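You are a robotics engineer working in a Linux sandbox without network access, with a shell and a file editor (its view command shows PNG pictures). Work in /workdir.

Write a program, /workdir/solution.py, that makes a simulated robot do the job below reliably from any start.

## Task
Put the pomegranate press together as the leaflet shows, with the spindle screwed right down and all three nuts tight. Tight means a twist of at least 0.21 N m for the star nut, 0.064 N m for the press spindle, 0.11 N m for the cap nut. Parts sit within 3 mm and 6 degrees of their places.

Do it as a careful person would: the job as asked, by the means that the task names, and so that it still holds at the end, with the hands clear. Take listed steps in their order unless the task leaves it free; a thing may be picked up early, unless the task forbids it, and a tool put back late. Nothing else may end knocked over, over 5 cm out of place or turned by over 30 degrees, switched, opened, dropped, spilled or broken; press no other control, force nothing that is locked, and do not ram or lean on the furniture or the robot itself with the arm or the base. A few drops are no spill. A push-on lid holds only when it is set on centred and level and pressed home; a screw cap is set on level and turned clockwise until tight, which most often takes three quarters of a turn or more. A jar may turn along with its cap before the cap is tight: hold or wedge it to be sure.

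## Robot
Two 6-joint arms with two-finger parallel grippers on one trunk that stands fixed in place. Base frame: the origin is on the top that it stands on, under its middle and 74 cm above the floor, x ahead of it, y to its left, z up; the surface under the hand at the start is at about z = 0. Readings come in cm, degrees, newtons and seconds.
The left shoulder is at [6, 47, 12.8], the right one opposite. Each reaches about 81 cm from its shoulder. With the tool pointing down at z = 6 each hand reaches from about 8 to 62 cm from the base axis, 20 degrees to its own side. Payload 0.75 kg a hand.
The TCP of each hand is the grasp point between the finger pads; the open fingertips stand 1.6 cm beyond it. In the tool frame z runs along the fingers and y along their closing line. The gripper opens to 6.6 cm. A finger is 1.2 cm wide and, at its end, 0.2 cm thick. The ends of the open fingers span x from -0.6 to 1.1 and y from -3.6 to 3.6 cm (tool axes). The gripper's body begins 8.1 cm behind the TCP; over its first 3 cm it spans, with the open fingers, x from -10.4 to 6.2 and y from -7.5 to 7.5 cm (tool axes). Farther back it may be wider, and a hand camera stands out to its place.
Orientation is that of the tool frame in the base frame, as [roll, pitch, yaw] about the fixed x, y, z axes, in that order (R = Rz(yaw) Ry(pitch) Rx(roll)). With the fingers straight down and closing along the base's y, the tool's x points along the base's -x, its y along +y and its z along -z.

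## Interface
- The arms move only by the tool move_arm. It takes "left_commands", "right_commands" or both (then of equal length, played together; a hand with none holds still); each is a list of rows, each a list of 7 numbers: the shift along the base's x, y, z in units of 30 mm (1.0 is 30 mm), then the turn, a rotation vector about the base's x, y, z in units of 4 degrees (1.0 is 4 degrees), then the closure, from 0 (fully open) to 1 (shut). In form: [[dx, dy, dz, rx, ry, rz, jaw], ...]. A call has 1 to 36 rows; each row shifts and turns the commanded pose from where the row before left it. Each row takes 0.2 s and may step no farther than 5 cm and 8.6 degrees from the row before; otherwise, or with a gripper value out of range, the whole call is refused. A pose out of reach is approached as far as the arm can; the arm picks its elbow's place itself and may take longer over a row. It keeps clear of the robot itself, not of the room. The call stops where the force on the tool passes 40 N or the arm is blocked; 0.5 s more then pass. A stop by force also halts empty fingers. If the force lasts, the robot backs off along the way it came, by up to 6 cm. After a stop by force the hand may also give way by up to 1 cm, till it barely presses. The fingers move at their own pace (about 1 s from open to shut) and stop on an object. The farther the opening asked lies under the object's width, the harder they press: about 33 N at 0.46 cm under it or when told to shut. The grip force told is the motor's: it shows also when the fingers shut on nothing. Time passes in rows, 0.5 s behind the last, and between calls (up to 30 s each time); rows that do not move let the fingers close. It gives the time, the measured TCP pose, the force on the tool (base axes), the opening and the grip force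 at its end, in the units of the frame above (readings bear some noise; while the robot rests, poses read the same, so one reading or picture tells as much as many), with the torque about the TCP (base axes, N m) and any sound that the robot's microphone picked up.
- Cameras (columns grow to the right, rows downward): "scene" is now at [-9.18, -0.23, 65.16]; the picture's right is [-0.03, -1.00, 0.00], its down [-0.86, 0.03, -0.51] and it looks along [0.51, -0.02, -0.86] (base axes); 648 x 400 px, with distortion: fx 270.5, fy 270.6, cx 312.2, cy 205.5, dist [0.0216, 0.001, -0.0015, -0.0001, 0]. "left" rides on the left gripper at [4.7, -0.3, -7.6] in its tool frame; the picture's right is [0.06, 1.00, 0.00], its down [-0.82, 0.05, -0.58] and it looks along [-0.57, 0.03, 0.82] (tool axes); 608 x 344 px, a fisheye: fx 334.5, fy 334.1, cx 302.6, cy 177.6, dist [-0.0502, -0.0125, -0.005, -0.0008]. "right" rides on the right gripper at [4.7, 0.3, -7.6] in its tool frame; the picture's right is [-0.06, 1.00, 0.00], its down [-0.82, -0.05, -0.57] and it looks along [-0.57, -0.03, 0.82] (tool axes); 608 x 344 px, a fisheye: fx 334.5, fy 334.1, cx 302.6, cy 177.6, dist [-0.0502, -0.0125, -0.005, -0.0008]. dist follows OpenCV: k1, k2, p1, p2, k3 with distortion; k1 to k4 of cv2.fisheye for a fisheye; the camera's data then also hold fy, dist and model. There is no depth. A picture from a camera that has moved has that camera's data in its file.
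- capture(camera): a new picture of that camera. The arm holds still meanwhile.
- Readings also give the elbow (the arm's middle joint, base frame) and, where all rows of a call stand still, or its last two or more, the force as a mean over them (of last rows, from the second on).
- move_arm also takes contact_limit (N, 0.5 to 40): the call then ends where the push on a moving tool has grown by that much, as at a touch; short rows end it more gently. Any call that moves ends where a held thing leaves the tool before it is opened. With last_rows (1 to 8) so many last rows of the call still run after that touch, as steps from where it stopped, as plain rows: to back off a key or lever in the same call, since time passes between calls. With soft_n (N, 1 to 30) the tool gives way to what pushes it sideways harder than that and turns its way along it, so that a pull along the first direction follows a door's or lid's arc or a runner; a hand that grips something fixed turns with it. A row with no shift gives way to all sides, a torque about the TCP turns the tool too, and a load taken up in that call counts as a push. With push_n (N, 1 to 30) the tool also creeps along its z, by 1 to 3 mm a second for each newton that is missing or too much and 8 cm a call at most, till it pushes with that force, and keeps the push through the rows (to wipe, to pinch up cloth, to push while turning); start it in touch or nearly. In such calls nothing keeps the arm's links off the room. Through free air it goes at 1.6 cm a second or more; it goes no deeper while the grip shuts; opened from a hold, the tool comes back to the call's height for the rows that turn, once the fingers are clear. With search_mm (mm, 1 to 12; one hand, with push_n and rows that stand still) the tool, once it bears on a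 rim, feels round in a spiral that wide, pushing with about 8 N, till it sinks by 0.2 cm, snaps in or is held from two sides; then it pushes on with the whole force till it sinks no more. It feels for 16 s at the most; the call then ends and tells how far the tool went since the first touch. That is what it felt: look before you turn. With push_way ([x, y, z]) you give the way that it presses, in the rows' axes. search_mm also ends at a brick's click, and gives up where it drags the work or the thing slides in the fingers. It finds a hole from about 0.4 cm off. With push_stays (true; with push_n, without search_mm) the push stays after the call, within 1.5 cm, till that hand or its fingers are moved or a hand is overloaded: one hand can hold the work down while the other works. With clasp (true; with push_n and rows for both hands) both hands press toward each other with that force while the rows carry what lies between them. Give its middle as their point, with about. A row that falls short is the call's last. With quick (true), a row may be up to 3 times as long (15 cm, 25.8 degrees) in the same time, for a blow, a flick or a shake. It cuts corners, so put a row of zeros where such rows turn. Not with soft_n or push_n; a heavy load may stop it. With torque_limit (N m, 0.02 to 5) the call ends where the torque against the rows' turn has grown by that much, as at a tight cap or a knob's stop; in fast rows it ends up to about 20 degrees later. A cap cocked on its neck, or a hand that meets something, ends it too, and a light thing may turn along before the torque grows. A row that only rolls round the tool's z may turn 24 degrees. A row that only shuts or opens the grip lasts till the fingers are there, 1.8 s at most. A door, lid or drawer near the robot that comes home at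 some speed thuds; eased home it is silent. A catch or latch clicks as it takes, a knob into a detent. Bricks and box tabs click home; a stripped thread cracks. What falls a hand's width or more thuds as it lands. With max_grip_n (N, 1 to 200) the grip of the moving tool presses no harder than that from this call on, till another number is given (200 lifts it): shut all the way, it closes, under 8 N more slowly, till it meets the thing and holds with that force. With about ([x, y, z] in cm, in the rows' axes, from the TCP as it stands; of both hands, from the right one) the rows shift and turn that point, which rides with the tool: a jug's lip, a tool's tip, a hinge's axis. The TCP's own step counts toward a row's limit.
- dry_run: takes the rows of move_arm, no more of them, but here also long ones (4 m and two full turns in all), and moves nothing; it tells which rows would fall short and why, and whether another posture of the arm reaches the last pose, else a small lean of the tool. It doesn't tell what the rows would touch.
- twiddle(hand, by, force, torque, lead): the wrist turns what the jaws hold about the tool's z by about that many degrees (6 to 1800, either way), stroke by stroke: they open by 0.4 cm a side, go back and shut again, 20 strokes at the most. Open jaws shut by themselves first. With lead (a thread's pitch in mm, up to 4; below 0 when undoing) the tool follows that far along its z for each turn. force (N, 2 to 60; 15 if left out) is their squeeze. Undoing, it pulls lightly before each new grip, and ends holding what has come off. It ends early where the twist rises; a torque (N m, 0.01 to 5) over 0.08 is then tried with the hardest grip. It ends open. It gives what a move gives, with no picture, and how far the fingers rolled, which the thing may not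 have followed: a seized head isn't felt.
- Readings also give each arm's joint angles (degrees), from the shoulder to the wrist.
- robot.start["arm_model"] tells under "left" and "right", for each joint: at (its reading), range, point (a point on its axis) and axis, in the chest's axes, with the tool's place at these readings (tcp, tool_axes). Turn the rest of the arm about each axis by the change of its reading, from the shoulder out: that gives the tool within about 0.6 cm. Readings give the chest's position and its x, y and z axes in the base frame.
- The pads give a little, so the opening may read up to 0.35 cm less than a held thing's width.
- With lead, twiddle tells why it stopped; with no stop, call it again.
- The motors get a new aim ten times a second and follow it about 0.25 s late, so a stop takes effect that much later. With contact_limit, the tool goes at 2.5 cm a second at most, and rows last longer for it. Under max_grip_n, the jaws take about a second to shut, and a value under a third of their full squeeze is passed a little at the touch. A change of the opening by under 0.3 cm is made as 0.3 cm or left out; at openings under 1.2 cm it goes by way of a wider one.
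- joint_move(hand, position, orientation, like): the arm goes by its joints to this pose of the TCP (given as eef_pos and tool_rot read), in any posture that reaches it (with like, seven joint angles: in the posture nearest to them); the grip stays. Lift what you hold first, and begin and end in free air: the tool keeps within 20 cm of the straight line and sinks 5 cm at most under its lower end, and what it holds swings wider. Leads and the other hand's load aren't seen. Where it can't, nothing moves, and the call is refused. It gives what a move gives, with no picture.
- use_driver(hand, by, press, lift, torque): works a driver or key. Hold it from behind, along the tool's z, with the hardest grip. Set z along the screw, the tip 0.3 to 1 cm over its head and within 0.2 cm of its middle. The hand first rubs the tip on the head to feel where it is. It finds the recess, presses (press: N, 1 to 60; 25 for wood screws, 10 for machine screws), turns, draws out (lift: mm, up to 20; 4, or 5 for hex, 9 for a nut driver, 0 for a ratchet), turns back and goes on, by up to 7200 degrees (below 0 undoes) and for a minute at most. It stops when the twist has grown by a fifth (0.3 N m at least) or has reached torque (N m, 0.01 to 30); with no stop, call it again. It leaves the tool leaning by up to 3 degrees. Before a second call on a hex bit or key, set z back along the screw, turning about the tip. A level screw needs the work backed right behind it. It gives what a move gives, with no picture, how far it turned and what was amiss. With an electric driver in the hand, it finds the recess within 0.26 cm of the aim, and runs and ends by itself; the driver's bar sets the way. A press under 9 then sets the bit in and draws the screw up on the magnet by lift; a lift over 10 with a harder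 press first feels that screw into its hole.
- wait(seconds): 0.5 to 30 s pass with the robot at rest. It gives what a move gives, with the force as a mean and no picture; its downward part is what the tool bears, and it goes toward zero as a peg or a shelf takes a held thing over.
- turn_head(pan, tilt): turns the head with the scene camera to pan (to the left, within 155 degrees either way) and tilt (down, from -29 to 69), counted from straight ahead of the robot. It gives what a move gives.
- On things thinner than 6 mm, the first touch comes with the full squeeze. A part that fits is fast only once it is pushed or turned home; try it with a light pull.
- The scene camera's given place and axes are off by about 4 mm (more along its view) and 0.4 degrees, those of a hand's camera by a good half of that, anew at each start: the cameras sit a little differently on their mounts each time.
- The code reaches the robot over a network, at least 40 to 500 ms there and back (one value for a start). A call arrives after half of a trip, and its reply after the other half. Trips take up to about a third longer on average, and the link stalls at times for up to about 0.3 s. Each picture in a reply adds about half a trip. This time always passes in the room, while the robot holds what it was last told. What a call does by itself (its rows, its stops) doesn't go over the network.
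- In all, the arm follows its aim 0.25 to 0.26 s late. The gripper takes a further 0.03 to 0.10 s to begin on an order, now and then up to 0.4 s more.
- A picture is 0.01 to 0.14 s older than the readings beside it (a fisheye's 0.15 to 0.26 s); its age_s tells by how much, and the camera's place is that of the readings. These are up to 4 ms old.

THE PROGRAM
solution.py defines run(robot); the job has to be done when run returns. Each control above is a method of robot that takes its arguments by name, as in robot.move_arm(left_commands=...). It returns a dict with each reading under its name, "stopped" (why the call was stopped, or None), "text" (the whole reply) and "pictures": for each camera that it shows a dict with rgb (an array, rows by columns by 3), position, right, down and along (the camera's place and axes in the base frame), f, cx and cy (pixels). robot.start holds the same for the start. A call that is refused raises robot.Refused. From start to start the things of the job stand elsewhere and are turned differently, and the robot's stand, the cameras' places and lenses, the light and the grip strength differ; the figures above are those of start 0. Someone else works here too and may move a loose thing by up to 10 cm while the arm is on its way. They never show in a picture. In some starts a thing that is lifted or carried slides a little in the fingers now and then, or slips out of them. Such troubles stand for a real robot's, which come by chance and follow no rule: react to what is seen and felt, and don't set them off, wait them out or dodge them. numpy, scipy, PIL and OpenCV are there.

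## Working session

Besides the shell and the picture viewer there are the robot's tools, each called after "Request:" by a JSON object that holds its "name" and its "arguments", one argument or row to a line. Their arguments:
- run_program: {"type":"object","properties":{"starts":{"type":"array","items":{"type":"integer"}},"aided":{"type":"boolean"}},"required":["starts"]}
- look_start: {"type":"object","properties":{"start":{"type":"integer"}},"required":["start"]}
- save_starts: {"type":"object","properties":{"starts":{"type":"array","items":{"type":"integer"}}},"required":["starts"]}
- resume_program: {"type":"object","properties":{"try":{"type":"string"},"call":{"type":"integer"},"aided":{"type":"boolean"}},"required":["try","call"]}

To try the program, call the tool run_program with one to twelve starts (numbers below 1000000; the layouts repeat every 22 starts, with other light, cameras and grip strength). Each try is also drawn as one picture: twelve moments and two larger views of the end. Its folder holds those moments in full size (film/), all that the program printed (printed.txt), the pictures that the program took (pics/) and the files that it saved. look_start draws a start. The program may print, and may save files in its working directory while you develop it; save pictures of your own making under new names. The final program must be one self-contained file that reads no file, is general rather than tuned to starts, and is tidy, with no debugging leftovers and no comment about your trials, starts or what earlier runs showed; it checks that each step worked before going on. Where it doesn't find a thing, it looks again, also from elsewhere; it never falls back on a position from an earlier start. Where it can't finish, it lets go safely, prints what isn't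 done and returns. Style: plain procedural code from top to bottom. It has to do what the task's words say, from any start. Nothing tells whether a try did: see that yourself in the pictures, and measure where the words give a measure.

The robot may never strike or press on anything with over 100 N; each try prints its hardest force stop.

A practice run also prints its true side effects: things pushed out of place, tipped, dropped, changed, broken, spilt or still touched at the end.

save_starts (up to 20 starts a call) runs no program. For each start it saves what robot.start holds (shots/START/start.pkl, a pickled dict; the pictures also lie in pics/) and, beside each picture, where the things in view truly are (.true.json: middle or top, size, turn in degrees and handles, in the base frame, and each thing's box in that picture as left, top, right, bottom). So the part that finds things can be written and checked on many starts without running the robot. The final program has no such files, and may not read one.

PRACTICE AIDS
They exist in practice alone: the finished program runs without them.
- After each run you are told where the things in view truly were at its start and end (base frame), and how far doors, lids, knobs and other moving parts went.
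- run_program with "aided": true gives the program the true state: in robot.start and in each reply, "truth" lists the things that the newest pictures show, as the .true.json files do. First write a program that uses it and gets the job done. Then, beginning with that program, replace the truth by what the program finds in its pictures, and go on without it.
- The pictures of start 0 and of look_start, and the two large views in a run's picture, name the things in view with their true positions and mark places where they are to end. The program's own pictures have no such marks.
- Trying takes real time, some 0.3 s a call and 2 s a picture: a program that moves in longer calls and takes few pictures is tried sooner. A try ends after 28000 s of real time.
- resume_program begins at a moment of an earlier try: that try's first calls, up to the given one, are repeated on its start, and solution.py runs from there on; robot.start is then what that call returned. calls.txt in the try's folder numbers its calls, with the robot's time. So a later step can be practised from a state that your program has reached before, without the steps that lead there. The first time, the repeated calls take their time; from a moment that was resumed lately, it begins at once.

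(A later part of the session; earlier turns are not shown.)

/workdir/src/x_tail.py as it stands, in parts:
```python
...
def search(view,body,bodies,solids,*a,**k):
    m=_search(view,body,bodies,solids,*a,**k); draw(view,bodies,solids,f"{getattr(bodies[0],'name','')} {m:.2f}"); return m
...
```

```bash
cd /workdir; cat src/j_take.py; cat src/m_run.py
```

```text
from i_find import *
# ---------------------------------------------------------------- how each part is held and where it goes


def part(width, pinch, grips, seats, entry, turn=15, force=200, opening=2.0, leans=(0, 10, 20, 30, 40, -10, -20),
         lift=1.5, slack=0.0):
    """width: across the fingers; pinch: the point between the pads that does the gripping; grips: (x, y, z, azimuth) on
    the part; seats: its places on the base; entry: the height at which it meets its guide; turn: its symmetry;
    slack: how far over its seat it is let go."""
    return Record(width=width, pinch=np.array(pinch, float), grips=grips, seats=seats, entry=entry, turn=turn,
                  force=force, opening=min(width + opening, FULL_GAP), leans=leans, lift=lift, slack=slack)


def on_rods(z):
    return [(x, 0, z) for x in RODS]


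BESIDE_EARS = [(*xy, 1.2, bearing(xy) + side) for xy in circle(4.56, 12)[[1, 5, 7, 11]] for side in (-90, 90)]
SLANTS = (45, 55, 35, 65, 25, -45, -55, -35, -65)
PARTS = {
    "cup": part(4.72, (0.3, 0, 0.5), [(0, 0, 2.9, 0)], [(*CUP_RING, 1.4)], 1.7, force=12),
    "catcher": part(5.42, (0.3, 0, 0.7), [(0, 0, 1.9, 0)], [(*CUP_RING, 3.65)], 5.4, force=12),
    "pan": part(0.24, (0.4, 0, 1.05), BESIDE_EARS, [(0, 0, 6.2)], ROD_TOP, turn=360, leans=(0, 10, -10, 20)),
    "disc": part(5.44, (0.4, 0, 1.25), [(0, 0, 0.65, 0)], [(0, 0, 6.62)], 7.5, force=20, leans=(0, 8, -8)),
    "basket": part(0.23, (0.3, 0, 0.5), [(0, 2.95, 4.6, 0), (0, -2.95, 4.6, 0)], [(0, 0, 6.62)], 7.85),
    "plunger": part(1.6, (0.3, 0, 0.5), [(0, 0, 5.0, 0)], [(0, 0, 7.82)], 12.15, force=20),
    "tube": part(1.6, (0.3, 0, 0.5), [(0, 0, 5.2, 0), (0, 0, 7.5, 0)], on_rods(6.62), ROD_TOP, lift=3.5),
    "bar": part(3.18, (0.3, 0, 0.7), [(x, 0, 1.3, 0) for x in (0, -3, 3)], [(0, 0, 15.72)], ROD_TOP, turn=180),
    "washer": part(1.6, (0.45, 0, 1.3), [(0, 0, 0.1, 0)], on_rods(17.5), ROD_TOP, opening=1.2, slack=0.6),
    "star": part(3.0, (0.2, 0, 0.9), [(0, 0, 1.15, 90)], on_rods(17.7), ROD_TOP, turn=60, force=20, opening=1.6,
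                 leans=(0, 10, -10, 20), slack=0.9),
    "spindle": part(2.6, (0.3, 0, 0.9), [(0, 0, 5.0, 0)], [(0, 0, 13.8)], 17.5, opening=1.4, leans=SLANTS, lift=3.5,
                    slack=1.5),
    "grip": part(5.6, (0.3, 0, 1.25), [(0, 0, 0.65, 0)], [(0, 0, 19.8)], 22.0, turn=30, force=20, leans=(0, 8, -8)),
    "cap": part(2.2, (0.3, 0, 1.15), [(0, 0, 0.85, 0)], [(0, 0, 21.0)], 22.0, leans=(0, 10, -10), slack=0.65),
    "loose washer": part(1.6, (0.45, 0, 1.3), [(0, 0, 0.55, 0)], on_rods(17.5), ROD_TOP, opening=1.2, leans=(0,), slack=0.6),
    "lying tube": part(1.6, (0.3, 0, 1.15), [(0, 0, 5.2, 0)], on_rods(6.62), ROD_TOP, leans=SLANTS, lift=2.5),
}
BY_THE_SHAFT = part(1.13, (0.4, 0, 1.15), [(0, 0, z, 0) for z in (2.6, 1.9, 1.2)], [], 0, opening=1.0, lift=2.5)


def set_goal(thing):
    """Chooses how the part is to be held and where it goes, by how it stands now."""
    thing.lying = tilt_of(world(thing)) > 45 or thing.kind == "spindle"
    state = "lying " if thing.lying else "" if thing.racked else "loose "
    thing.spec = PARTS.get(state + thing.kind, PARTS[thing.kind])
    thing.seat = thing.spec.seats[thing.number]
    thing.depth = thing.spec.entry - thing.seat[2]
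    thing.hover = thing.depth + (2.8 if is_keyed(thing) else 1.8)


# ---------------------------------------------------------------- taking parts up


def grasp_pose(spec, grip, lean):
    """The tool's pose in the part's axes."""
    return tool_pose(grip[:3], grip[3], lean) @ pose(-spec.pinch)


def ease(arm, room, poses, floor=0.0):
    """How comfortable a set of tool poses is: below zero if one of them is blocked or out of reach."""
    if poses[0][2, 2] > -0.3 or apply(poses[0], room.hand[:, :3])[:, 2].min() < floor + 0.22:
        return -9.0
    angles = [motor_angles(arm, T) for T in poses]
    if not all(within_limits(q, 1.5) for q in angles):
        return -9.0
    slack = min(np.minimum(q - JOINT_LOW, JOINT_HIGH - q).min() for q in angles)
    gap = min(clearance(room, T) for T in poses)
    return gap + 0.1 if gap < 0.3 else min(gap, 1.5) + min(slack, 15) / 15 + 0.5 - max(abs(q[3]) for q in angles) / 180


def best_of(choices):
    return max(choices, key=lambda choice: choice[0], default=(-9, None))


def room_for(job, arm, thing, spec):
    """The surroundings of the open hand at a part. The fingers may reach into the pan once that is on the base."""
    pan = job.things["pan"]
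    return surroundings(job, arm, [thing] + [pan] * pan.done, spec.opening, load=False)


def pick_choices(job, arm, thing, spec, grasp, place):
    """The tool's poses that take the part from this place with this grasp. Those that have failed count less."""
    room, floor = room_for(job, arm, thing, spec), min(apply(place, thing.shape.corners)[:, 2].min(), 0)
    choices = []
    for turn in range(0, 360, spec.turn):
        T = place @ spin(turn) @ grasp
        failures = sum(norm(as_six(inv(T) @ failed) / (3, 3, 3, 25, 25, 40)) < 1 for failed in thing.failed)
        choices.append((ease(arm, room, [T, raised(T, 3), raised(T, 6)], floor) * 0.5 ** failures, T))
    return choices


def seat_choices(job, arm, thing, grasp):
    """The tool's poses that have the part on its seat with this grasp."""
    room = room_for(job, arm, thing, thing.spec)
    heights = np.linspace(1, thing.hover, 4)
    turns = range(0, 360, thing.spec.turn if is_keyed(thing) else 15)
    poses = [thing.holder.T @ pose(thing.seat) @ spin(turn) @ grasp for turn in turns]
    return [(ease(arm, room, [raised(T, h) for h in heights]), T) for T in poses]


def choose_grasp(job, arm, thing, place):
    """The tool's pose that takes the part from this place so that it can be put on its seat."""
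    spec, choices = thing.spec, []
    for rank, lean in enumerate(spec.leans):
        for order, grip in enumerate(spec.grips):
            grasp = grasp_pose(spec, grip, lean)
            score, T = best_of(pick_choices(job, arm, thing, spec, grasp, place))
            if score > 0:
                score = min(score, best_of(seat_choices(job, arm, thing, grasp))[0])
                choices.append((score * 0.9 ** rank * 0.99 ** order, T))
        if best_of(choices)[0] > 3 * 0.9 ** (rank + 1):
            break
    return best_of(choices)


def neighbours(job, thing):
    centre = world(thing)[:3, 3]
    return [other for other in job.things.values() if other is not thing and other.seen
            and norm(world(other)[:3, 3] - centre) < 25]


def measure_loose(job, arm, thing, radius, turns=(0,)):
    """Fits a loose part to a new picture; it counts as lost if it isn't there."""
    view, others = hand_view(job, arm), neighbours(job, thing)
    match, T = match_on_table(view, thing, thing.T, others, radius, turns)
    colour = colour_match(view, thing.kind, T, others, job.edge)
    print('  look', round(match, 2), round(colour, 2), (T - thing.T)[:3, 3], round(wrap(yaw_of(T) - yaw_of(thing.T))))  #DBG
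    if match < (LOOKS[thing.kind].sure if radius > 1 else 0.12) or match * colour < 0.03:
        raise lose_sight(thing)
    thing.T, thing.measured = T, True


def look_closely(job, arm, thing, T):
    """Measures the part from a pose like the one that is to take it."""
    set_gap(job, arm, FULL_GAP)
    if is_lying_spindle(thing):
        return measure_spindle(job, arm, thing)
    size = np.ptp(apply(thing.T, thing.shape.corners), axis=0).max()
    bring_camera(job, arm, middle_of(thing.shape, thing.T), 13 + 0.5 * size, T @ nod(max(0, 125 - tilt_of(T @ arm.mount))))
    if tilt_of(thing.T) > 20:
        turns = (-10, -5, 0, 5, 10, 173, 180, 187)
    else:
        turns = (0,) if thing.kind in ROUND else ANY_TURN.get(thing.kind, (-10, -5, 0, 5, 10))
    measure_loose(job, arm, thing, 2.8, turns)


def take(job, arm, thing, spec, T):
    """Looks at the part, grips it with the tool at about this pose, and lifts it."""
    grasp = inv(thing.T) @ T
    look_closely(job, arm, thing, T)
    score, T = best_of([(score - 0.02 * norm(rotvec(other @ inv(T))), other)
                        for score, other in pick_choices(job, arm, thing, spec, grasp, thing.T) if score > -0.1])
    if T is None:
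        raise Trouble(f"the {thing.name} can't be taken that way")
    thing.failed.append(T)
    grasp, before = inv(thing.T) @ T, thing.T
    set_gap(job, arm, spec.opening)
    top = apply(thing.T, thing.shape.corners)[:, 2].max()
    above = raised(T, max(top + 2.6 - T[2, 3], 2))
    approach(job, arm, above)
    settle(job, arm, above, tolerance=0.2)
    measure_loose(job, arm, thing, 0.8)
    T = raised(thing.T @ grasp, (before - thing.T)[2, 3] / 2)
    slide(job, arm, T, 0.5)
    settle(job, arm, T, spec.pinch, 0.12)
    measure_loose(job, arm, thing, 0.4)
    print('  at grasp', (inv(hand_pose(arm)) @ thing.T - inv(grasp))[:3, 3], miss(arm, T))  #DBG
    if norm(miss(arm, T, spec.pinch)[:3]) > 0.6:
        raise Trouble(f"the hand does not get to the {thing.name}")
    if spec is PARTS["loose washer"]:
        slide(job, arm, raised(T, -0.55), 0.15, free=False)
    lift = thing.spec.entry + 1 - thing.T[2, 3] if is_over_seat(thing) and thing.T[2, 3] > 1 else spec.lift
    pinch(job, arm, thing, spec, grasp)
    thing.failed.pop()
    thing.not_at.clear()
    rise(job, arm, max(lift, spec.lift))


def close_on(job, arm, thing, spec, force):
    """Shuts the fingers, and makes sure that they have the part between them."""
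    set_gap(job, arm, 0, force)
    if not max(spec.width - 0.37, 0.1) < arm.gap < spec.width + 0.35:
        set_gap(job, arm, spec.opening)
        raise Trouble(f"the fingers did not close on the {thing.name}")


def pinch(job, arm, thing, spec, grasp):
    """Takes hold of the part, which draws it into the middle between the fingers."""
    held = inv(hand_pose(arm)) @ world(thing)
    held[1, 3] -= apply(held @ grasp, spec.pinch)[1]
    close_on(job, arm, thing, spec, spec.force)
    print('  gap', arm.gap, job.reply[arm.side + '_finger_force'])  #DBG
    hold = frame(pose(spec.pinch) @ nod(bearing(held[[2, 0], 2])), parent=arm.hand)
    thing.T, thing.parent, thing.racked, thing.measured = inv(hold.T) @ held, hold, False, False
    arm.load, arm.load_gap, thing.held_match = thing, arm.gap, 1.0
from l_move import *
# ---------------------------------------------------------------- the job

STEPS = ["cup", "catcher", "pan", "disc", "basket", "plunger", "tube 1", "tube 2", "bar", "washer 1", "washer 2",
         "star 1", "star 2", "spindle", "grip", "cap"]


def new_thing(name, holder):
    kind = name.split()[0]
    thing = frame(flat(100, 0), shape=SHAPES[kind])
    vars(thing).update(name=name, kind=kind, number=int(name.endswith("2")), holder=holder, seen=False, measured=False,
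                       racked=kind in ("tube", "washer"), not_at=[], failed=[], done=False)
    return thing


def new_job(robot):
    base = new_thing("base", None)
    things = {"base": base, **{name: new_thing(name, base) for name in ["leaflet", "rack"] + STEPS}}
    return Record(robot=robot, reply=robot.start, arms={side: new_arm(robot.start, side) for side in SHOULDER},
                  things=things, clutter=[(35, 0, 70, ROD_TOP)], head_shift=np.zeros(3), edge=0.0, wall=66.0)


def look_round(job):
    """Takes both arms out of the way and finds what is on the table."""
    for arm in job.arms.values():
        park(job, arm)
    for pan in (-30, 20, 0):
        if pan == 0 or not all(job.things[kind].seen for kind in LARGE):
            view = head_view(job, pan)
            survey(job, view)
    print('  survey', job.scores, [name for name, thing in job.things.items() if not thing.seen])  #DBG
    return view


def get_ready(job):
    """Finds everything, and calibrates the right arm and the head's camera on the base."""
    base, right = job.things["base"], job.arms["right"]
    for arm in job.arms.values():
        if not arm.aim_known:
            regain_aim(job, arm)
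        park(job, arm)
    view = head_view(job)
    survey(job, view)
    if not all(job.things[kind].seen for kind in ("base", "leaflet", "rack")):
        view = look_round(job)
    if not base.seen:
        raise Trouble("the base is not to be seen")
    print('  survey', job.scores, [name for name, thing in job.things.items() if not thing.seen])  #DBG
    calibrate_mount(job, right)
    before = base.T
    calibrate_arm(job, right, base, 7)
    shift = (base.T - before)[:3, 3] * (1, 1, 0)
    if norm(shift) < 2.5:
        job.head_shift += shift
        for other in [view.camera] + [thing for thing in job.things.values() if thing is not base and thing.seen]:
            other.T = shifted(other.T, shift)
    sweep(job, [job.things[name] for name in STEPS], 5)
    park(job, job.arms["left"])
    map_clutter(job, view)


def find(job, thing):
    """Looks for a part that has not been seen yet, or was not where it had been."""
    if thing.kind != "spindle":
        look_round(job)
    sweep(job, [thing], 28)
    if not thing.seen:
        thing.not_at.clear()
        raise Trouble(f"the {thing.name} is not to be found")
    look_round(job)


def move_aside(job, thing, score):
    """Takes the part to a place on the table where the right hand gets a better hold of it, if there is one."""
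    right, left = job.arms["right"], job.arms["left"]
    park(job, right)
    giver = left if thing.T[1, 3] > -10 else right
    if not giver.calibrated:
        calibrate_mount(job, giver)
        base, place = thing.holder, thing.holder.T
        calibrate_arm(job, giver, base if thing.lying or thing.kind == "washer" else thing, 5)
        base.T = place
    holds = [thing.spec] + [BY_THE_SHAFT] * (thing.kind == "spindle")
    better, way = best_of([choose_handover(job, giver, thing, spec) for spec in holds])
    print('  handover', giver.side, round(better, 2), way and (way[0].width, way[2][:2, 3]))  #DBG
    if better > max(score, 0):
        spec, T, place = way
        take(job, giver, thing, spec, T)
        set_down(job, giver, place)
        park(job, left)


def fetch(job, arm, thing):
    """Gets the part into the hand, so that it can be put on its seat."""
    if not thing.seen:
        find(job, thing)
    set_goal(thing)
    job.clutter = [post for post in job.clutter if norm(post[:2] - middle_of(thing.shape, thing.T)[:2]) > 5]
    score, T = choose_grasp(job, arm, thing, thing.T)
    print('  grasp', round(score, 2))  #DBG
    if score < 0.6:
        move_aside(job, thing, score)
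        score, T = choose_grasp(job, arm, thing, thing.T)
    if score <= 0:
        raise Trouble(f"the {thing.name} can't be taken")
    take(job, arm, thing, thing.spec, T)


def take_off(job, arm, thing):
    """Takes a part that is in the way off the base again, and stands it on the table."""
    thing.T, thing.parent, thing.measured, thing.done = world(thing), None, True, False
    fetch(job, arm, thing)
    free_hands(job)


def fit_part(job, thing):
    """Goes on with a part from wherever it is now: on the table, in the hand or on its seat."""
    arm, catcher, pan = job.arms["right"], job.things["catcher"], job.things["pan"]
    if is_loose(thing):
        if thing is catcher and pan.seen and world(pan)[2, 3] > 3:
            take_off(job, arm, pan)
        if thing.name == "tube 1":
            draw_base_near(job, arm)
        fetch(job, arm, thing)
    if arm.load is thing:
        put_on(job, arm)
    check_seated(job, arm, thing)
    if thing is pan and catcher.done:
        check_seated(job, arm, catcher)
    if thing.kind in THREADS:
        screw_down(job, arm, thing)
    thing.done = True


def free_hands(job):
    """Stands whatever is still held on the table, and takes the hands away."""
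    for arm in job.arms.values():
        if arm.load is not None:
            rise(job, arm, 3)
            for place in table_places(job, arm.load, [arm]):
                score, place = put_choice(job, arm, arm.load, inv(in_hand(arm)), place)
                if score > 1:
                    set_down(job, arm, place)
                    break
        elif arm.jaw == 1:
            set_gap(job, arm, min(arm.gap + 1.2, FULL_GAP))
        park(job, arm)


def keep_trying(job, step, *arguments):
    """Does a step, and after trouble begins it afresh. False if it does not work."""
    for attempt in range(8):
        try:
            if attempt:
                free_hands(job)
                look_round(job)
            step(job, *arguments)
            return True
        except Trouble as trouble:
            print(f"Trouble: {trouble}.")
            debug_trouble(job, *arguments)  #DBG
    return False


def left_over(job):
    return [name for name in STEPS if not job.things[name].done]


def run(robot):
    job = new_job(robot)
    if keep_trying(job, get_ready):
        mark(job, 'ready')  #DBG
        for _ in range(len(STEPS) + 6):
            step = left_over(job)[:1]  #DBG
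            if not left_over(job) or not keep_trying(job, fit_part, job.things[left_over(job)[0]]):
                break
            mark(job, step[0])  #DBG
    keep_trying(job, free_hands)
    print("Not fitted: " + ", ".join(left_over(job)) + "." if left_over(job) else "The press is put together.")
```

```bash
cd /workdir; cat > q18.py <<'E'
import glob,re,sys
kind=sys.argv[1]
for f in sorted(glob.glob('runs/033_start*/log.txt')):
    L=open(f).read().split('\n'); et=None;hold=None
    for i,l in enumerate(L):
        if 'est-true' in l: et=l.split('(mid)')[1].split('yaw')[0]
        if 'line up' in l: hold=l.split('[')[1].split()[4]; bm=l.split()[2]
        if l.startswith('TRIAL '+kind):
            z=eval(re.search(r'z (\[.*?\])',l).group(1))
            if z[-1]>0.6: continue
            print(f[14:17],l.split()[2],l.split()[4],'ok ' if z[-1]<-.3 else 'BAD',z,'et',et,'hold',hold,bm,l[l.index('miss'):].replace('gap','g'))
E
python q18.py washer | cut -c1-200
```

```text
176 A 131 BAD [-0.05] et  [ 0.03  0.07 -0.  ] tilt 0.2 0.0  hold 179.87 0.33 miss [ 0.08 -0.01] f [-3.0, -3.3, 7.1] g 1.39 true [-0.16, -0.19, -0.1] 7
176 D 135 ok  [-0.43] et  [0.06 0.05 0.03] tilt 0.0 7.0  hold 179.88 0.45 miss [-0.03 -0.09] f [-1.9, -1.9, -0.1] g 1.39 true [-0.05, -0.07, -0.4] 7
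176 C 139 ok  [0.03, -0.38] et  [ 0.01  0.09 -0.05] tilt 0.2 3.0  hold -175.98 0.44 miss [-0.11 -0.04] f [0.0, -1.1, 0.9] g 1.36 true [-0.05, -0.08, -0.3] 4
176 B 142 ok  [-0.54, -0.89] et  [-0.01  0.08 -0.1 ] tilt 0.1 6.0  hold -175.92 0.39 miss [-0.08 -0.06] f [-1.4, -2.8, -0.9] g 1.39 true [-0.05, -0.08, -0.8] 4
176 A 145 ok  [-0.59] et  [ 0.02  0.07 -0.1 ] tilt 0.1 5.0  hold -175.92 0.4 miss [ 0.   -0.01] f [-0.8, -1.9, 0.6] g 1.39 true [-0.05, -0.08, -0.5] 4
176 D 148 ok  [-0.6] et  [-0.02  0.07 -0.1 ] tilt 0.1 5.0  hold -175.89 0.39 miss [-0.09 -0.04] f [-4.1, -4.6, -0.9] g 1.39 true [-0.05, 0.02, -0.5] 4
176 C 151 ok  [-0.19, -0.73] et  [ 0.01  0.1  -0.07] tilt 0.2 5.0  hold -175.86 0.4 miss [-0.08  0.09] f [-2.9, -3.2, -1.3] g 1.39 true [0.05, -0.07, -0.6] 4
176 B 154 ok  [-0.5, -0.82] et  [ 0.01  0.11 -0.16] tilt 0.2 5.0  hold -175.83 0.39 miss [-0.01 -0.04] f [-1.3, -1.5, 0.6] g 1.39 true [-0.05, -0.08, -0.7] 4
177 D 129 ok  [-1.16] et  [0.02 0.05 0.06] tilt 0.4 1.0  hold -160.24 0.4 miss [0.02 0.06] f [-2.5, -3.5, 0.8] g 1.41 true [-0.05, -0.07, -1.2] 2
177 A 132 ok  [-0.85] et  [0.09 0.   0.09] tilt 0.0 1.0  hold -160.2 0.39 miss [ 0.08 -0.  ] f [-0.8, -3.0, -0.6] g 1.41 true [-0.14, 0.04, -1.0] 2
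177 C 135 ok  [-0.47, -0.94] et  [0.05 0.16 0.01] tilt 0.3 1.0  hold -160.19 0.41 miss [ 0.11 -0.04] f [1.2, 1.4, 1.4] g 1.41 true [0.02, -0.09, -1.0] 5
177 B 138 ok  [-0.49, -0.87] et  [ 0.    0.05 -0.02] tilt 0.3 0.0  hold -156.24 0.39 miss [ 0.02 -0.11] f [-3.2, -7.4, -2.0] g 1.41 true [0.05, -0.07, -0.9] 2
177 D 141 ok  [-0.66] et  [ 0.02 -0.05  0.05] tilt 0.3 0.0  hold -156.26 0.42 miss [ 0.06 -0.04] f [-1.4, -4.8, -1.1] g 1.41 true [-0.04, 0.04, -0.7] 1
177 A 144 ok  [-0.63] et  [ 0.05 -0.04  0.  ] tilt 0.2 0.0  hold -156.32 0.44 miss [ 0.05 -0.09] f [-0.9, -0.1, 2.5] g 1.41 true [0.06, 0.03, -0.7] 1
177 C 147 ok  [-0.1, -0.47] et  [ 0.02 -0.13  0.07] tilt 0.1 0.0  hold -156.36 0.43 miss [-0.01 -0.03] f [0.2, 0.0, 3.0] g 1.41 true [0.06, 0.03, -0.5] 2
177 B 150 ok  [-0.67, -0.9] et  [ 0.09 -0.06  0.05] tilt 0.3 1.0  hold -156.47 0.43 miss [ 0.03 -0.01] f [1.1, 0.7, -0.8] g 1.41 true [-0.04, 0.03, -0.9] 3
178 B 104 ok  [-0.19, -0.45] et  [-0.1  -0.15  0.08] tilt 0.3 0.0  hold -179.93 0.37 miss [-0.03 -0.06] f [-4.6, -1.3, 5.7] g 1.5 true [0.22, 0.32, -0.25] 57
178 D 108 ok  [-0.4] et  [-0.08 -0.07 -0.08] tilt 0.4 57.0  hold -179.93 0.46 miss [ 0.08 -0.06] f [-5.2, -3.4, 5.4] g 1.5 true [0.05, -0.14, -0.28] 39
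178 A 112 ok  [-0.46] et  [ 0.   -0.03 -0.17] tilt 0.4 43.0  hold -179.91 0.52 miss [ 0.09 -0.04] f [-4.8, -1.7, 5.7] g 1.39 true [0.01, -0.05, -0.28] 37
178 C 116 ok  [-0.12, -0.51] et  [-0.07 -0.02 -0.19] tilt 0.3 43.0  hold -179.91 0.48 miss [ 0.04 -0.05] f [-5.5, -3.2, 3.6] g 1.39 true [0.01, -0.05, -0.28] 38
178 B 120 ok  [-0.19, -0.54] et  [-0.02 -0.06 -0.18] tilt 0.3 40.0  hold -179.94 0.53 miss [ 0.09 -0.05] f [-7.4, -4.2, 2.6] g 1.39 true [0.01, -0.05, -0.28] 37
178 D 124 ok  [-0.5] et  [-0.11 -0.02 -0.15] tilt 0.4 40.0  hold -179.99 0.43 miss [ 0.04 -0.03] f [-6.0, -1.7, 5.3] g 1.39 true [0.01, -0.05, -0.28] 38
178 A 128 ok  [-0.44] et  [-0.03 -0.02 -0.14] tilt 0.5 40.0  hold -179.99 0.52 miss [ 0.05 -0.06] f [-6.4, -3.7, 7.4] g 1.39 true [0.01, -0.05, -0.28] 38
178 C 132 ok  [-0.05, -0.49] et  [-0.04 -0.03 -0.17] tilt 0.4 40.0  hold 179.96 0.49 miss [ 0.05 -0.01] f [-4.5, -1.7, 2.4] g 1.39 true [0.01, -0.04, -0.28] 32
179 C 85 ok  [-0.37, -0.88] et  [-0.    0.07 -0.01] tilt 0.1 0.0  hold -179.89 0.42 miss [-0.1  -0.02] f [0.4, -0.4, 2.1] g 1.4 true [-0.1, 0.1, -0.9] 2
179 B 88 ok  [-0.63, -0.93] et  [-0.05  0.    0.01] tilt 0.4 1.0  hold -179.94 0.46 miss [-0.06 -0.04] f [-7.4, -9.8, -4.4] g 1.36 true [-0.0, 0.1, -0.9] 3
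179 D 91 ok  [-0.74] et  [-0.08 -0.01  0.01] tilt 0.1 1.0  hold -179.96 0.46 miss [ 0.02 -0.04] f [-3.6, -3.8, -0.8] g 1.36 true [-0.0, 0.0, -0.8] 2
179 A 94 ok  [-0.6] et  [-0.13  0.01  0.02] tilt 0.2 1.0  hold -179.96 0.44 miss [0.01 0.02] f [-2.8, -4.7, -0.8] g 1.36 true [0.1, 0.0, -0.7] 2
179 C 97 ok  [-0.12, -0.61] et  [-0.08  0.02  0.05] tilt 0.1 1.0  hold -179.96 0.45 miss [ 0.01 -0.04] f [-2.4, -2.5, -0.4] g 1.36 true [-0.0, 0.0, -0.7] 3
179 B 100 ok  [-0.46, -0.81] et  [-0.14  0.01  0.01] tilt 0.4 1.0  hold -179.95 0.43 miss [-0.02 -0.01] f [-4.8, -6.7, 1.1] g 1.36 true [-0.0, 0.1, -0.8] 3
179 D 103 ok  [-0.74] et  [-0.08 -0.05  0.04] tilt 0.1 2.0  hold -179.95 0.44 miss [0.05 0.04] f [-2.0, -2.1, 0.6] g 1.36 true [0.1, 0.0, -0.8] 3
179 A 106 ok  [-0.51] et  [-0.11  0.05 -0.01] tilt 0.5 2.0  hold -179.93 0.43 miss [-0.1   0.03] f [-4.6, -4.1, -1.5] g 1.36 true [0.1, 0.1, -0.5] 3
180 C 94 ok  [-0.62, -1.01] et  [-0.19  0.13 -0.02] tilt 0.2 0.0  hold -179.92 0.37 miss [-0.03 -0.29] f [0.8, 2.5, 3.2] g 1.38 true [0.01, -0.09, -1.0] 2
180 B 97 BAD [-0.03, -0.03] et  [-0.08  0.05 -0.03] tilt 0.1 0.0  hold -179.96 0.37 miss [-0.12 -0.02] f [1.3, 1.4, 12.1] g 1.38 true [0.2, 0.03, 0.0] 1
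180 A 100 BAD [-0.01] et  [-0.14  0.15  0.02] tilt 0.3 1.0  hold 179.99 0.37 miss [-0.14  0.03] f [-4.6, -5.5, 3.7] g 1.38 true [0.3, 0.04, 0.0] 1
180 D 103 BAD [0.0] et  [-0.05  0.13  0.01] tilt 0.2 1.0  hold 179.94 0.36 miss [-0.1  -0.02] f [0.2, -1.4, 11.7] g 1.38 true [0.2, 0.03, 0.0] 1
180 C 106 BAD [0.05, 0.05] et  [-0.11  0.06  0.05] tilt 0.1 1.0  hold 179.91 0.39 miss [-0.07  0.07] f [-2.6, -2.6, 7.7] g 1.38 true [0.3, 0.04, 0.0] 1
180 B 109 ok  [-0.49, -0.75] et  [-0.06  0.15 -0.  ] tilt 0.2 1.0  hold 179.85 0.39 miss [-0.06 -0.17] f [-2.1, -1.2, 0.8] g 1.38 true [0.02, -0.09, -0.8] 1
180 A 112 BAD [0.05] et  [-0.05  0.11  0.06] tilt 0.3 2.0  hold 179.82 0.38 miss [-0.22 -0.07] f [-3.6, -3.7, 5.0] g 1.38 true [0.19, 0.13, 0.0] 1
180 D 115 ok  [-0.84] et  [-0.11  0.17  0.05] tilt 0.1 1.0  hold 179.77 0.37 miss [-0.07 -0.18] f [1.1, 1.9, 2.9] g 1.38 true [0.02, -0.09, -0.9] 1
181 C 126 ok  [-0.37, -0.81] et  [0.06 0.21 0.02] tilt 0.3 0.0  hold -179.94 0.41 miss [-0.09 -0.03] f [-5.3, -6.3, -3.2] g 1.39 true [0.02, -0.12, -0.8] 3
181 B 129 ok  [-0.5, -0.85] et  [ 0.05  0.16 -0.03] tilt 0.2 1.0  hold -179.94 0.42 miss [-0.06  0.03] f [-0.9, -1.2, 0.1] g 1.39 true [0.02, -0.12, -0.8] 3
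181 A 132 BAD [-0.03] et  [0.04 0.12 0.02] tilt 0.1 1.0  hold -179.95 0.43 miss [0.06 0.02] f [1.5, 2.4, 10.7] g 1.39 true [-0.18, -0.09, 0.0] 1
181 D 135 ok  [-0.73] et  [0.08 0.12 0.05] tilt 0.3 1.0  hold -179.98 0.42 miss [-0.06 -0.01] f [1.6, 1.6, 3.0] g 1.39 true [-0.08, -0.1, -0.7] 1
181 C 138 ok  [-0.18, -0.7] et  [0.04 0.07 0.08] tilt 0.1 1.0  hold -179.99 0.43 miss [-0.13  0.  ] f [1.9, 2.1, 2.9] g 1.39 true [0.02, -0.12, -0.7] 2
181 B 141 ok  [-0.39, -0.59] et  [0.08 0.17 0.12] tilt 0.1 1.0  hold -179.99 0.43 miss [-0.05 -0.01] f [-4.3, -4.0, -1.2] g 1.39 true [-0.08, -0.11, -0.6] 2
181 A 144 ok  [-0.66] et  [ 0.04  0.1  -0.05] tilt 0.5 0.0  hold -179.99 0.44 miss [-0.06 -0.04] f [-3.0, -3.4, -1.0] g 1.39 true [0.02, -0.12, -0.7] 3
181 D 147 ok  [-0.74] et  [ 0.    0.08 -0.04] tilt 0.2 1.0  hold -179.99 0.42 miss [-0.06  0.03] f [-5.0, -5.8, -2.2] g 1.39 true [0.02, -0.12, -0.8] 3
187 C 86 BAD [-0.07, -0.11] et  [-0.24  0.07 -0.  ] tilt 0.1 0.0  hold -179.86 0.39 miss [-0.06  0.09] f [0.4, 0.2, 11.9] g 1.38 true [0.46, -0.06, 0.0] 1
187 B 89 BAD [-0.02, -0.01] et  [-0.24  0.15  0.01] tilt 0.1 2.0  hold -179.96 0.45 miss [-0.01  0.06] f [-7.1, -7.9, 3.4] g 1.38 true [0.36, -0.16, 0.0] 2
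187 A 92 BAD [0.03] et  [-0.19  0.01  0.04] tilt 0.1 2.0  hold 179.94 0.49 miss [-0.03  0.02] f [-1.9, -0.2, 10.9] g 1.38 true [0.36, -0.06, 0.0] 1
187 D 95 BAD [0.02] et  [-0.19  0.02  0.08] tilt 0.1 2.0  hold 179.89 0.46 miss [-0.    0.05] f [-1.9, -1.2, 9.9] g 1.38 true [0.36, -0.06, 0.0] 2
187 C 98 BAD [0.03, 0.04] et  [-0.24  0.11  0.05] tilt 0.1 2.0  hold 179.85 0.49 miss [-0.01  0.08] f [-2.6, -2.9, 7.2] g 1.38 true [0.36, -0.06, 0.0] 1
187 B 101 BAD [-0.01, -0.01] et  [-0.21 -0.    0.04] tilt 0.1 2.0  hold 179.84 0.48 miss [0.05 0.03] f [-3.0, -5.3, 7.0] g 1.38 true [0.36, -0.06, 0.0] 1
187 A 104 BAD [0.01] et  [-0.21  0.04  0.08] tilt 0.2 2.0  hold 179.79 0.47 miss [0.08 0.05] f [-3.3, -2.7, 6.4] g 1.38 true [0.36, -0.16, 0.0] 1
187 D 107 BAD [-0.01] et  [-0.22  0.05  0.04] tilt 0.4 3.0  hold 179.78 0.5 miss [-0.03  0.05] f [1.1, 2.4, 15.2] g 1.38 true [0.36, -0.06, 0.0] 3
189 B 100 ok  [-0.58, -0.73] et  [ 0.1   0.13 -0.02] tilt 0.4 1.0  hold 179.59 0.4 miss [-0.23 -0.04] f [3.5, 5.2, 12.6] g 1.39 true [-0.0, 0.02, -0.39] 25
189 C 104 BAD [-0.01, -0.24] et  [ 0.23  0.22 -0.26] tilt 0.7 8.0  hold -165.34 0.36 miss [-0.06  0.03] f [-2.6, -6.5, 0.5] g 1.39 true [-0.14, -0.25, 0.1] 8
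189 D 108 ok  [-0.35] et  [ 0.26  0.24 -0.32] tilt 0.8 8.0  hold -165.15 0.35 miss [-0.05 -0.04] f [-2.9, -7.0, 0.5] g 1.39 true [-0.23, -0.21, 0.0] 5
189 A 111 BAD [-0.24] et  [ 0.17  0.2  -0.23] tilt 0.1 5.0  hold -165.24 0.37 miss [-0.08 -0.13] f [-2.2, -4.8, 3.7] g 1.39 true [-0.29, -0.08, 0.0] 5
189 B 114 ok  [-0.55, -0.95] et  [ 0.15  0.21 -0.16] tilt 0.1 4.0  hold -165.36 0.38 miss [-0.18  0.06] f [-3.7, -9.1, -3.9] g 1.39 true [-0.07, -0.06, -0.8] 6
189 C 118 BAD [-0.04, -0.14] et  [ 0.12  0.16 -0.12] tilt 0.7 4.0  hold -165.41 0.35 miss [-0.02  0.03] f [-3.2, -5.4, -0.7] g 1.39 true [-0.1, -0.15, 0.0] 5
189 D 121 ok  [-0.81] et  [ 0.04  0.13 -0.13] tilt 0.3 4.0  hold -165.51 0.38 miss [-0.12  0.02] f [-4.0, -8.3, -2.9] g 1.39 true [0.02, -0.09, -0.7] 6
189 A 125 BAD [-0.13] et  [ 0.08  0.13 -0.05] tilt 0.8 5.0  hold -165.55 0.35 miss [-0.01 -0.02] f [-1.1, -2.2, 3.5] g 1.39 true [-0.11, -0.16, -0.1] 9
195 A 89 BAD [-0.04] et  [ 0.01 -0.    0.01] tilt 0.3 1.0  hold -179.7 0.39 miss [-0.02  0.03] f [0.3, -0.5, 10.6] g 1.4 true [0.07, 0.17, 0.0] 1
195 B 92 BAD [0.03, -0.01] et  [0.04 0.02 0.01] tilt 0.1 1.0  hold -179.72 0.4 miss [-0.01  0.03] f [-2.6, -6.6, 4.9] g 1.4 true [0.07, 0.17, 0.0] 2
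195 D 95 BAD [-0.03] et  [-0.01 -0.03  0.01] tilt 0.3 0.0  hold -179.74 0.4 miss [ 0.03 -0.06] f [-1.2, -3.6, 9.3] g 1.4 true [0.07, 0.27, 0.0] 2
195 C 98 BAD [-0.04, -0.04] et  [-0.05 -0.   -0.04] tilt 0.1 1.0  hold -179.71 0.39 miss [ 0.02 -0.04] f [-0.8, 1.1, 11.4] g 1.4 true [0.07, 0.17, 0.0] 4
195 A 101 BAD [-0.09] et  [-0.06  0.1  -0.01] tilt 0.2 2.0  hold -179.69 0.39 miss [-0.02 -0.11] f [-0.5, -3.9, 5.7] g 1.4 true [0.06, 0.27, 0.0] 4
195 B 104 ok  [-0.12, -0.55] et  [-0.05 -0.01 -0.05] tilt 0.6 2.0  hold -179.67 0.4 miss [0.05 0.14] f [-3.4, -10.9, 2.6] g 1.4 true [0.07, -0.03, -0.5] 4
195 D 107 ok  [-0.66] et  [-0.03  0.03 -0.07] tilt 0.3 2.0  hold -179.67 0.4 miss [0.03 0.18] f [-1.4, -4.3, 4.6] g 1.4 true [0.07, -0.03, -0.6] 4
195 C 110 ok  [-0.38, -0.92] et  [-0.03 -0.01 -0.07] tilt 0.2 2.0  hold -179.66 0.37 miss [0.01 0.12] f [0.3, 0.4, 3.3] g 1.4 true [0.07, -0.03, -0.9] 5
195 D 116 ok  [-0.5] et  [ 0.06 -0.12 -0.14] tilt 0.1 1.0  hold 179.75 0.46 miss [-0.15 -0.02] f [-2.0, -3.8, 2.5] g 1.4 true [-0.02, 0.14, -0.4] 1
195 C 119 ok  [-0.08, -0.63] et  [ 0.09 -0.07 -0.07] tilt 0.2 1.0  hold 179.75 0.45 miss [-0.16 -0.01] f [1.6, 1.3, 2.6] g 1.4 true [-0.02, 0.14, -0.5] 1
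195 B 122 ok  [-0.84, -0.48] et  [ 0.1  -0.08 -0.12] tilt 0.2 1.0  hold 179.76 0.44 miss [-0.13  0.04] f [4.8, 5.0, 0.7] g 1.4 true [-0.01, 0.04, -0.4] 2
195 A 125 BAD [-0.12] et  [ 0.14 -0.05 -0.13] tilt 0.2 1.0  hold 179.73 0.46 miss [ 0.   -0.08] f [-6.5, -8.4, 1.1] g 1.4 true [-0.12, 0.14, 0.0] 1
195 D 128 ok  [-0.66] et  [ 0.06 -0.05 -0.04] tilt 0.4 1.0  hold 179.72 0.45 miss [-0.1   0.04] f [-4.3, -6.7, -1.7] g 1.4 true [-0.01, 0.04, -0.6] 1
195 C 131 ok  [-0.49, -0.99] et  [ 0.1  -0.08 -0.14] tilt 0.4 1.0  hold 179.72 0.47 miss [-0.11  0.07] f [1.2, 1.1, 2.0] g 1.4 true [-0.01, 0.04, -0.9] 1
195 B 134 ok  [-0.8, -0.45] et  [ 0.06 -0.07 -0.03] tilt 0.6 0.0  hold 179.71 0.46 miss [-0.07  0.08] f [0.8, 0.3, -2.1] g 1.4 true [-0.01, -0.06, -0.4] 0
195 A 137 ok  [-0.59] et  [ 0.06 -0.15 -0.03] tilt 0.4 1.0  hold 179.68 0.47 miss [-0.06  0.05] f [-3.5, -4.3, -2.0] g 1.4 true [-0.02, 0.04, -0.5] 0
197 A 113 BAD [-0.03] et  [-0.08  0.11  0.03] tilt 0.3 1.0  hold 179.97 0.38 miss [-0.06 -0.04] f [-3.6, -2.5, 7.4] g 1.41 true [0.1, -0.3, 0.0] 2
197 C 116 ok  [-0.21, -0.63] et  [-0.12 -0.03 -0.01] tilt 0.3 1.0  hold 179.85 0.4 miss [-0.15  0.12] f [-0.8, -1.6, 1.0] g 1.41 true [0.06, -0.0, -0.7] 2
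197 D 119 ok  [-0.63] et  [ 0.01 -0.03  0.02] tilt 0.1 1.0  hold 179.82 0.4 miss [-0.13  0.11] f [-4.5, -6.1, -1.0] g 1.41 true [-0.04, -0.01, -0.7] 3
197 B 122 BAD [0.09, 0.03] et  [0.02 0.02 0.06] tilt 0.1 2.0  hold 179.77 0.4 miss [ 0.08 -0.11] f [-6.1, -4.4, 7.8] g 1.39 true [0.2, -0.28, 0.0] 5
197 A 125 BAD [-0.27] et  [ 0.01 -0.02  0.11] tilt 0.5 4.0  hold 179.7 0.39 miss [-0.11  0.03] f [-3.5, -3.7, 7.2] g 0.86 true [0.32, -0.33, 0.0] 90
```

```bash
cd /workdir; cat src/g_move.py
```

```text
from f_room import *
# ---------------------------------------------------------------- moving the arms

FULL_GAP = 6.6
JOINT_PLAY = np.array([0.1, 1.0, 0.4, 0.13, 0.18, 0.16])
BEARS_WEIGHT = np.array([0, 1, 1, 0, 0, 0])
MISS_WEIGHTS = np.array([1, 1, 0.3, 0.02, 0.02, 0.1])


class Trouble(Exception):
    """A step did not work; the job goes on by trying it afresh."""


def new_arm(start, side):
    T = read_pose(start, side)
    told = inv(T) @ camera_pose(start["pictures"][side])
    return Record(side=side, q=inverse(side, T, np.inf), aim=T, aim_known=False, jaw=0.0, gap=start[side + "_finger_gap"],
                  errors=np.zeros(12), told_mount=told, mount=told, calibrated=False, sag=np.array([0, 0.8, 0.3, 0, 0, 0]),
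                  play=JOINT_PLAY.copy(), load=None, load_gap=0.0, hand=frame(T))


def is_keyed(thing):
    return thing.kind in ("pan", "bar")


def turn_on_seat(thing):
    turn = yaw_of(inv(thing.holder.T) @ world(thing))
    return round(turn / thing.spec.turn) * thing.spec.turn if is_keyed(thing) else turn


def is_over_seat(thing):
    return norm((inv(thing.holder.T) @ world(thing))[:2, 3] - thing.seat[:2]) < 0.8


def put_on_seat(thing):
    thing.T, thing.parent = raised(flat(*thing.seat, turn_on_seat(thing)), thing.spec.slack), thing.holder


def command(job, name, **arguments):
    """Calls the robot and takes over its readings."""
    try:
        job.reply = getattr(job.robot, name)(**arguments)
    except job.robot.Refused as refusal:
        raise Trouble(f"{name} was refused: {refusal}")
    for side, arm in job.arms.items():
        arm.q = inverse(side, read_pose(job.reply, side), np.inf)
        arm.gap = job.reply[side + "_finger_gap"]
        arm.hand.T = hand_pose(arm)
    for arm in job.arms.values():
        if arm.load is not None and (arm.gap < 0.5 * arm.load_gap or "left the tool" in (job.reply["stopped"] or "")):
            raise lose_load(arm)
    return job.reply


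def lose_load(arm):
    """A part that slips out over its seat is looked for there first."""
    thing, arm.load = arm.load, None
    if is_over_seat(thing):
        put_on_seat(thing)
    else:
        thing.T, thing.parent, thing.seen = flat(*world(thing)[:2, 3]), None, False
    lose_aim(arm)
    return Trouble(f"the {thing.name} slipped out of the fingers")


def lose_aim(arm):
    """The robot has chosen its commanded pose itself; it lies near the pose that was reached."""
    arm.aim, arm.aim_known = forward(arm.side, arm.q - np.maximum(arm.sag - arm.play, 0) * BEARS_WEIGHT), False


def regain_aim(job, arm):
    """Gives the arm a known commanded pose again. Only in free air."""
    aim = forward(arm.side, np.clip(arm.q - arm.sag * BEARS_WEIGHT, JOINT_LOW, JOINT_HIGH))
    angles = Rotation.from_matrix(aim[:3, :3]).as_euler("xyz", degrees=True)
    try:
        command(job, "joint_move", hand=arm.side, position=aim[:3, 3].tolist(), orientation=angles.tolist(),
                like=job.reply[arm.side + "_joint angles"])
    except Trouble:
        return
    arm.aim, arm.aim_known, arm.sag = aim, True, arm.sag * BEARS_WEIGHT


def play(job, arm, rows, **options):
    """False if the robot stopped or fell short."""
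    for k in range(0, len(rows), 36):
        reply = command(job, "move_arm", **{arm.side + "_commands": rows[k:k + 36]}, **options)
        if reply["stopped"] or "short" in reply["text"]:
            lose_aim(arm)
            return False
    return True


def send(job, arm, poses, **options):
    """Plays these commanded poses."""
    rows = []
    for T in poses:
        shift, turn = (T - arm.aim)[:3, 3], rotvec(T @ inv(arm.aim))
        parts = int(max(norm(shift) / 4.8, norm(turn) / 8.3)) + 1
        rows += [[*map(float, np.r_[shift / 3, turn / 4] / parts), float(arm.jaw)]] * parts
        arm.aim = T
    return play(job, arm, rows, **options)


def roll(job, arm, degrees, rate=23.0, **options):
    """Turns the tool about its own axis, by so many degrees a row at the most. Above zero screws in."""
    count = int(abs(degrees) / (rate if arm.aim_known else min(rate, 8.3))) + 1
    row = [0.0, 0.0, 0.0, *map(float, arm.aim[:3, 2] * degrees / count / 4), float(arm.jaw)]
    arm.aim = arm.aim @ spin(degrees)
    return play(job, arm, [row] * count, **options)


def follow(job, arm, path, free=True, **options):
    """Drives through the motor angles, aiming beyond them by what each joint's friction holds back."""
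    ways = [np.zeros(6)]
    for step in np.diff([arm.q] + path, axis=0):
        ways.append(np.clip(ways[-1] + step / 0.04, -1, 1))
    aims = [q - arm.sag + way * arm.play for q, way in zip([arm.q] + path, [ways[1], *ways[1:]])]
    aims += [aims[-1]] * 2 + [path[-1] - arm.sag] * free
    done = send(job, arm, [forward(arm.side, q) for q in aims], **options)
    if done and free:
        surprise = (arm.q - path[-1]) * (np.abs(ways[-1]) == 1)
        arm.sag += surprise * np.maximum(0.6 * BEARS_WEIGHT, 0.1 if arm.aim_known else 0.5)
        arm.play = np.clip(arm.play - surprise * ways[-1] * (0.05 + 0.15 * BEARS_WEIGHT), 0.4 * JOINT_PLAY, 2.5 * JOINT_PLAY)
    return done


def relax(job, arm):
    """Aims at the middle of the joints' play, so that the arm neither presses nor creeps."""
    send(job, arm, [forward(arm.side, arm.q - arm.sag)])


def miss(arm, goal, point=(0, 0, 0), q=None):
    now = true_pose(arm, arm.q if q is None else q)
    return np.r_[apply(goal, point) - apply(now, point), rotvec(goal @ inv(now))]


def fine_step(arm, goal, point):
    """The turns of the shoulder and the wrist that bring a point of the tool to its place nearby.

    The friction of the waist and the elbow would throw the point sideways, so they rest."""
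    fine, step = [1, 3, 4, 5], np.zeros(6)
    for _ in range(2):
        error = miss(arm, goal, point, arm.q + step)
        J = np.array([error - miss(arm, goal, point, arm.q + step + np.eye(6)[j] * 0.1) for j in fine]) / 0.1
        step[fine] += np.linalg.lstsq(J.T * MISS_WEIGHTS[:, None], error * MISS_WEIGHTS, rcond=0.02)[0]
    return step


def settle(job, arm, goal, point=(0, 0, 0), tolerance=0.05):
    """Brings a point of the tool to its place."""
    for attempt in range(7):
        error = miss(arm, goal, point)
        if norm(error * MISS_WEIGHTS) < tolerance * max(1, 0.35 * attempt):
            return True
        if norm(error[:2]) > 0.3 or abs(error[2]) > 0.6 or norm(error[3:5]) > 0.8:
            q = motor_angles(arm, goal)
        else:
            step = fine_step(arm, goal, point)
            q = arm.q + np.clip(step, -1, 1) * (np.abs(step) > (0, 0.1, 0, 0.05, 0.05, 0.15))
        if q is None or not follow(job, arm, [q]):
            break
    return False


def slide(job, arm, goal, step=1.0, **options):
    """A straight move of the tool."""
    path = line_path(arm, hand_pose(arm), goal, step)
    if path is None:
        raise Trouble("a straight move is out of reach")
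    return follow(job, arm, path, **options)


def travel(job, arm, goal, ignore=()):
    """A move through free air, round whatever is in the way."""
    for _ in range(3):
        room = surroundings(job, arm, ignore)
        drifted = not arm.aim_known or norm(arm.sag * (1 - BEARS_WEIGHT)) > 0.3
        if drifted and clearance(room, hand_pose(arm)) > 2.0:
            regain_aim(job, arm)
        margins = (1.8, 0.9) if arm.calibrated else (3.5, 2.5)
        path = plan(arm, room, goal, margins[0]) or plan(arm, room, goal, margins[1])
        if path is None:
            break
        if follow(job, arm, path):
            return
    raise Trouble("no free way to a pose")


def approach(job, arm, goal, ignore=()):
    """A straight move where that is free, else one round what is in the way."""
    room, path = surroundings(job, arm, ignore), line_path(arm, hand_pose(arm), goal)
    if path is not None and all(clearance(room, true_pose(arm, q)) > 0.4 for q in path):
        follow(job, arm, path)
    else:
        travel(job, arm, goal, ignore)


def rise(job, arm, height):
    """Lifts the tool straight up, as far as it reaches."""
    goal = raised(hand_pose(arm), height)
    while line_path(arm, hand_pose(arm), goal) is None and miss(arm, goal)[2] > 0.5:
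        goal = raised(goal, -0.3)
    for _ in range(3):
        slide(job, arm, goal, 0.6)
        if miss(arm, goal)[2] < 0.4:
            break


def park(job, arm):
    sign = np.sign(SHOULDER[arm.side][1])
    goal = tool_pose((27, 54 * sign, 27), 18 * sign)
    if norm(miss(arm, goal)[:3]) > 3:
        travel(job, arm, goal)


def set_gap(job, arm, gap, force=200):
    if gap == FULL_GAP and arm.jaw == 0:
        return
    arm.jaw = float(np.clip(1 - gap / FULL_GAP, 0, 1))
    for _ in range(4):
        before = arm.gap
        send(job, arm, [arm.aim] * 2, max_grip_n=force)
        if abs(arm.gap - gap) < 0.12 or abs(arm.gap - before) < 0.03:
            break
```

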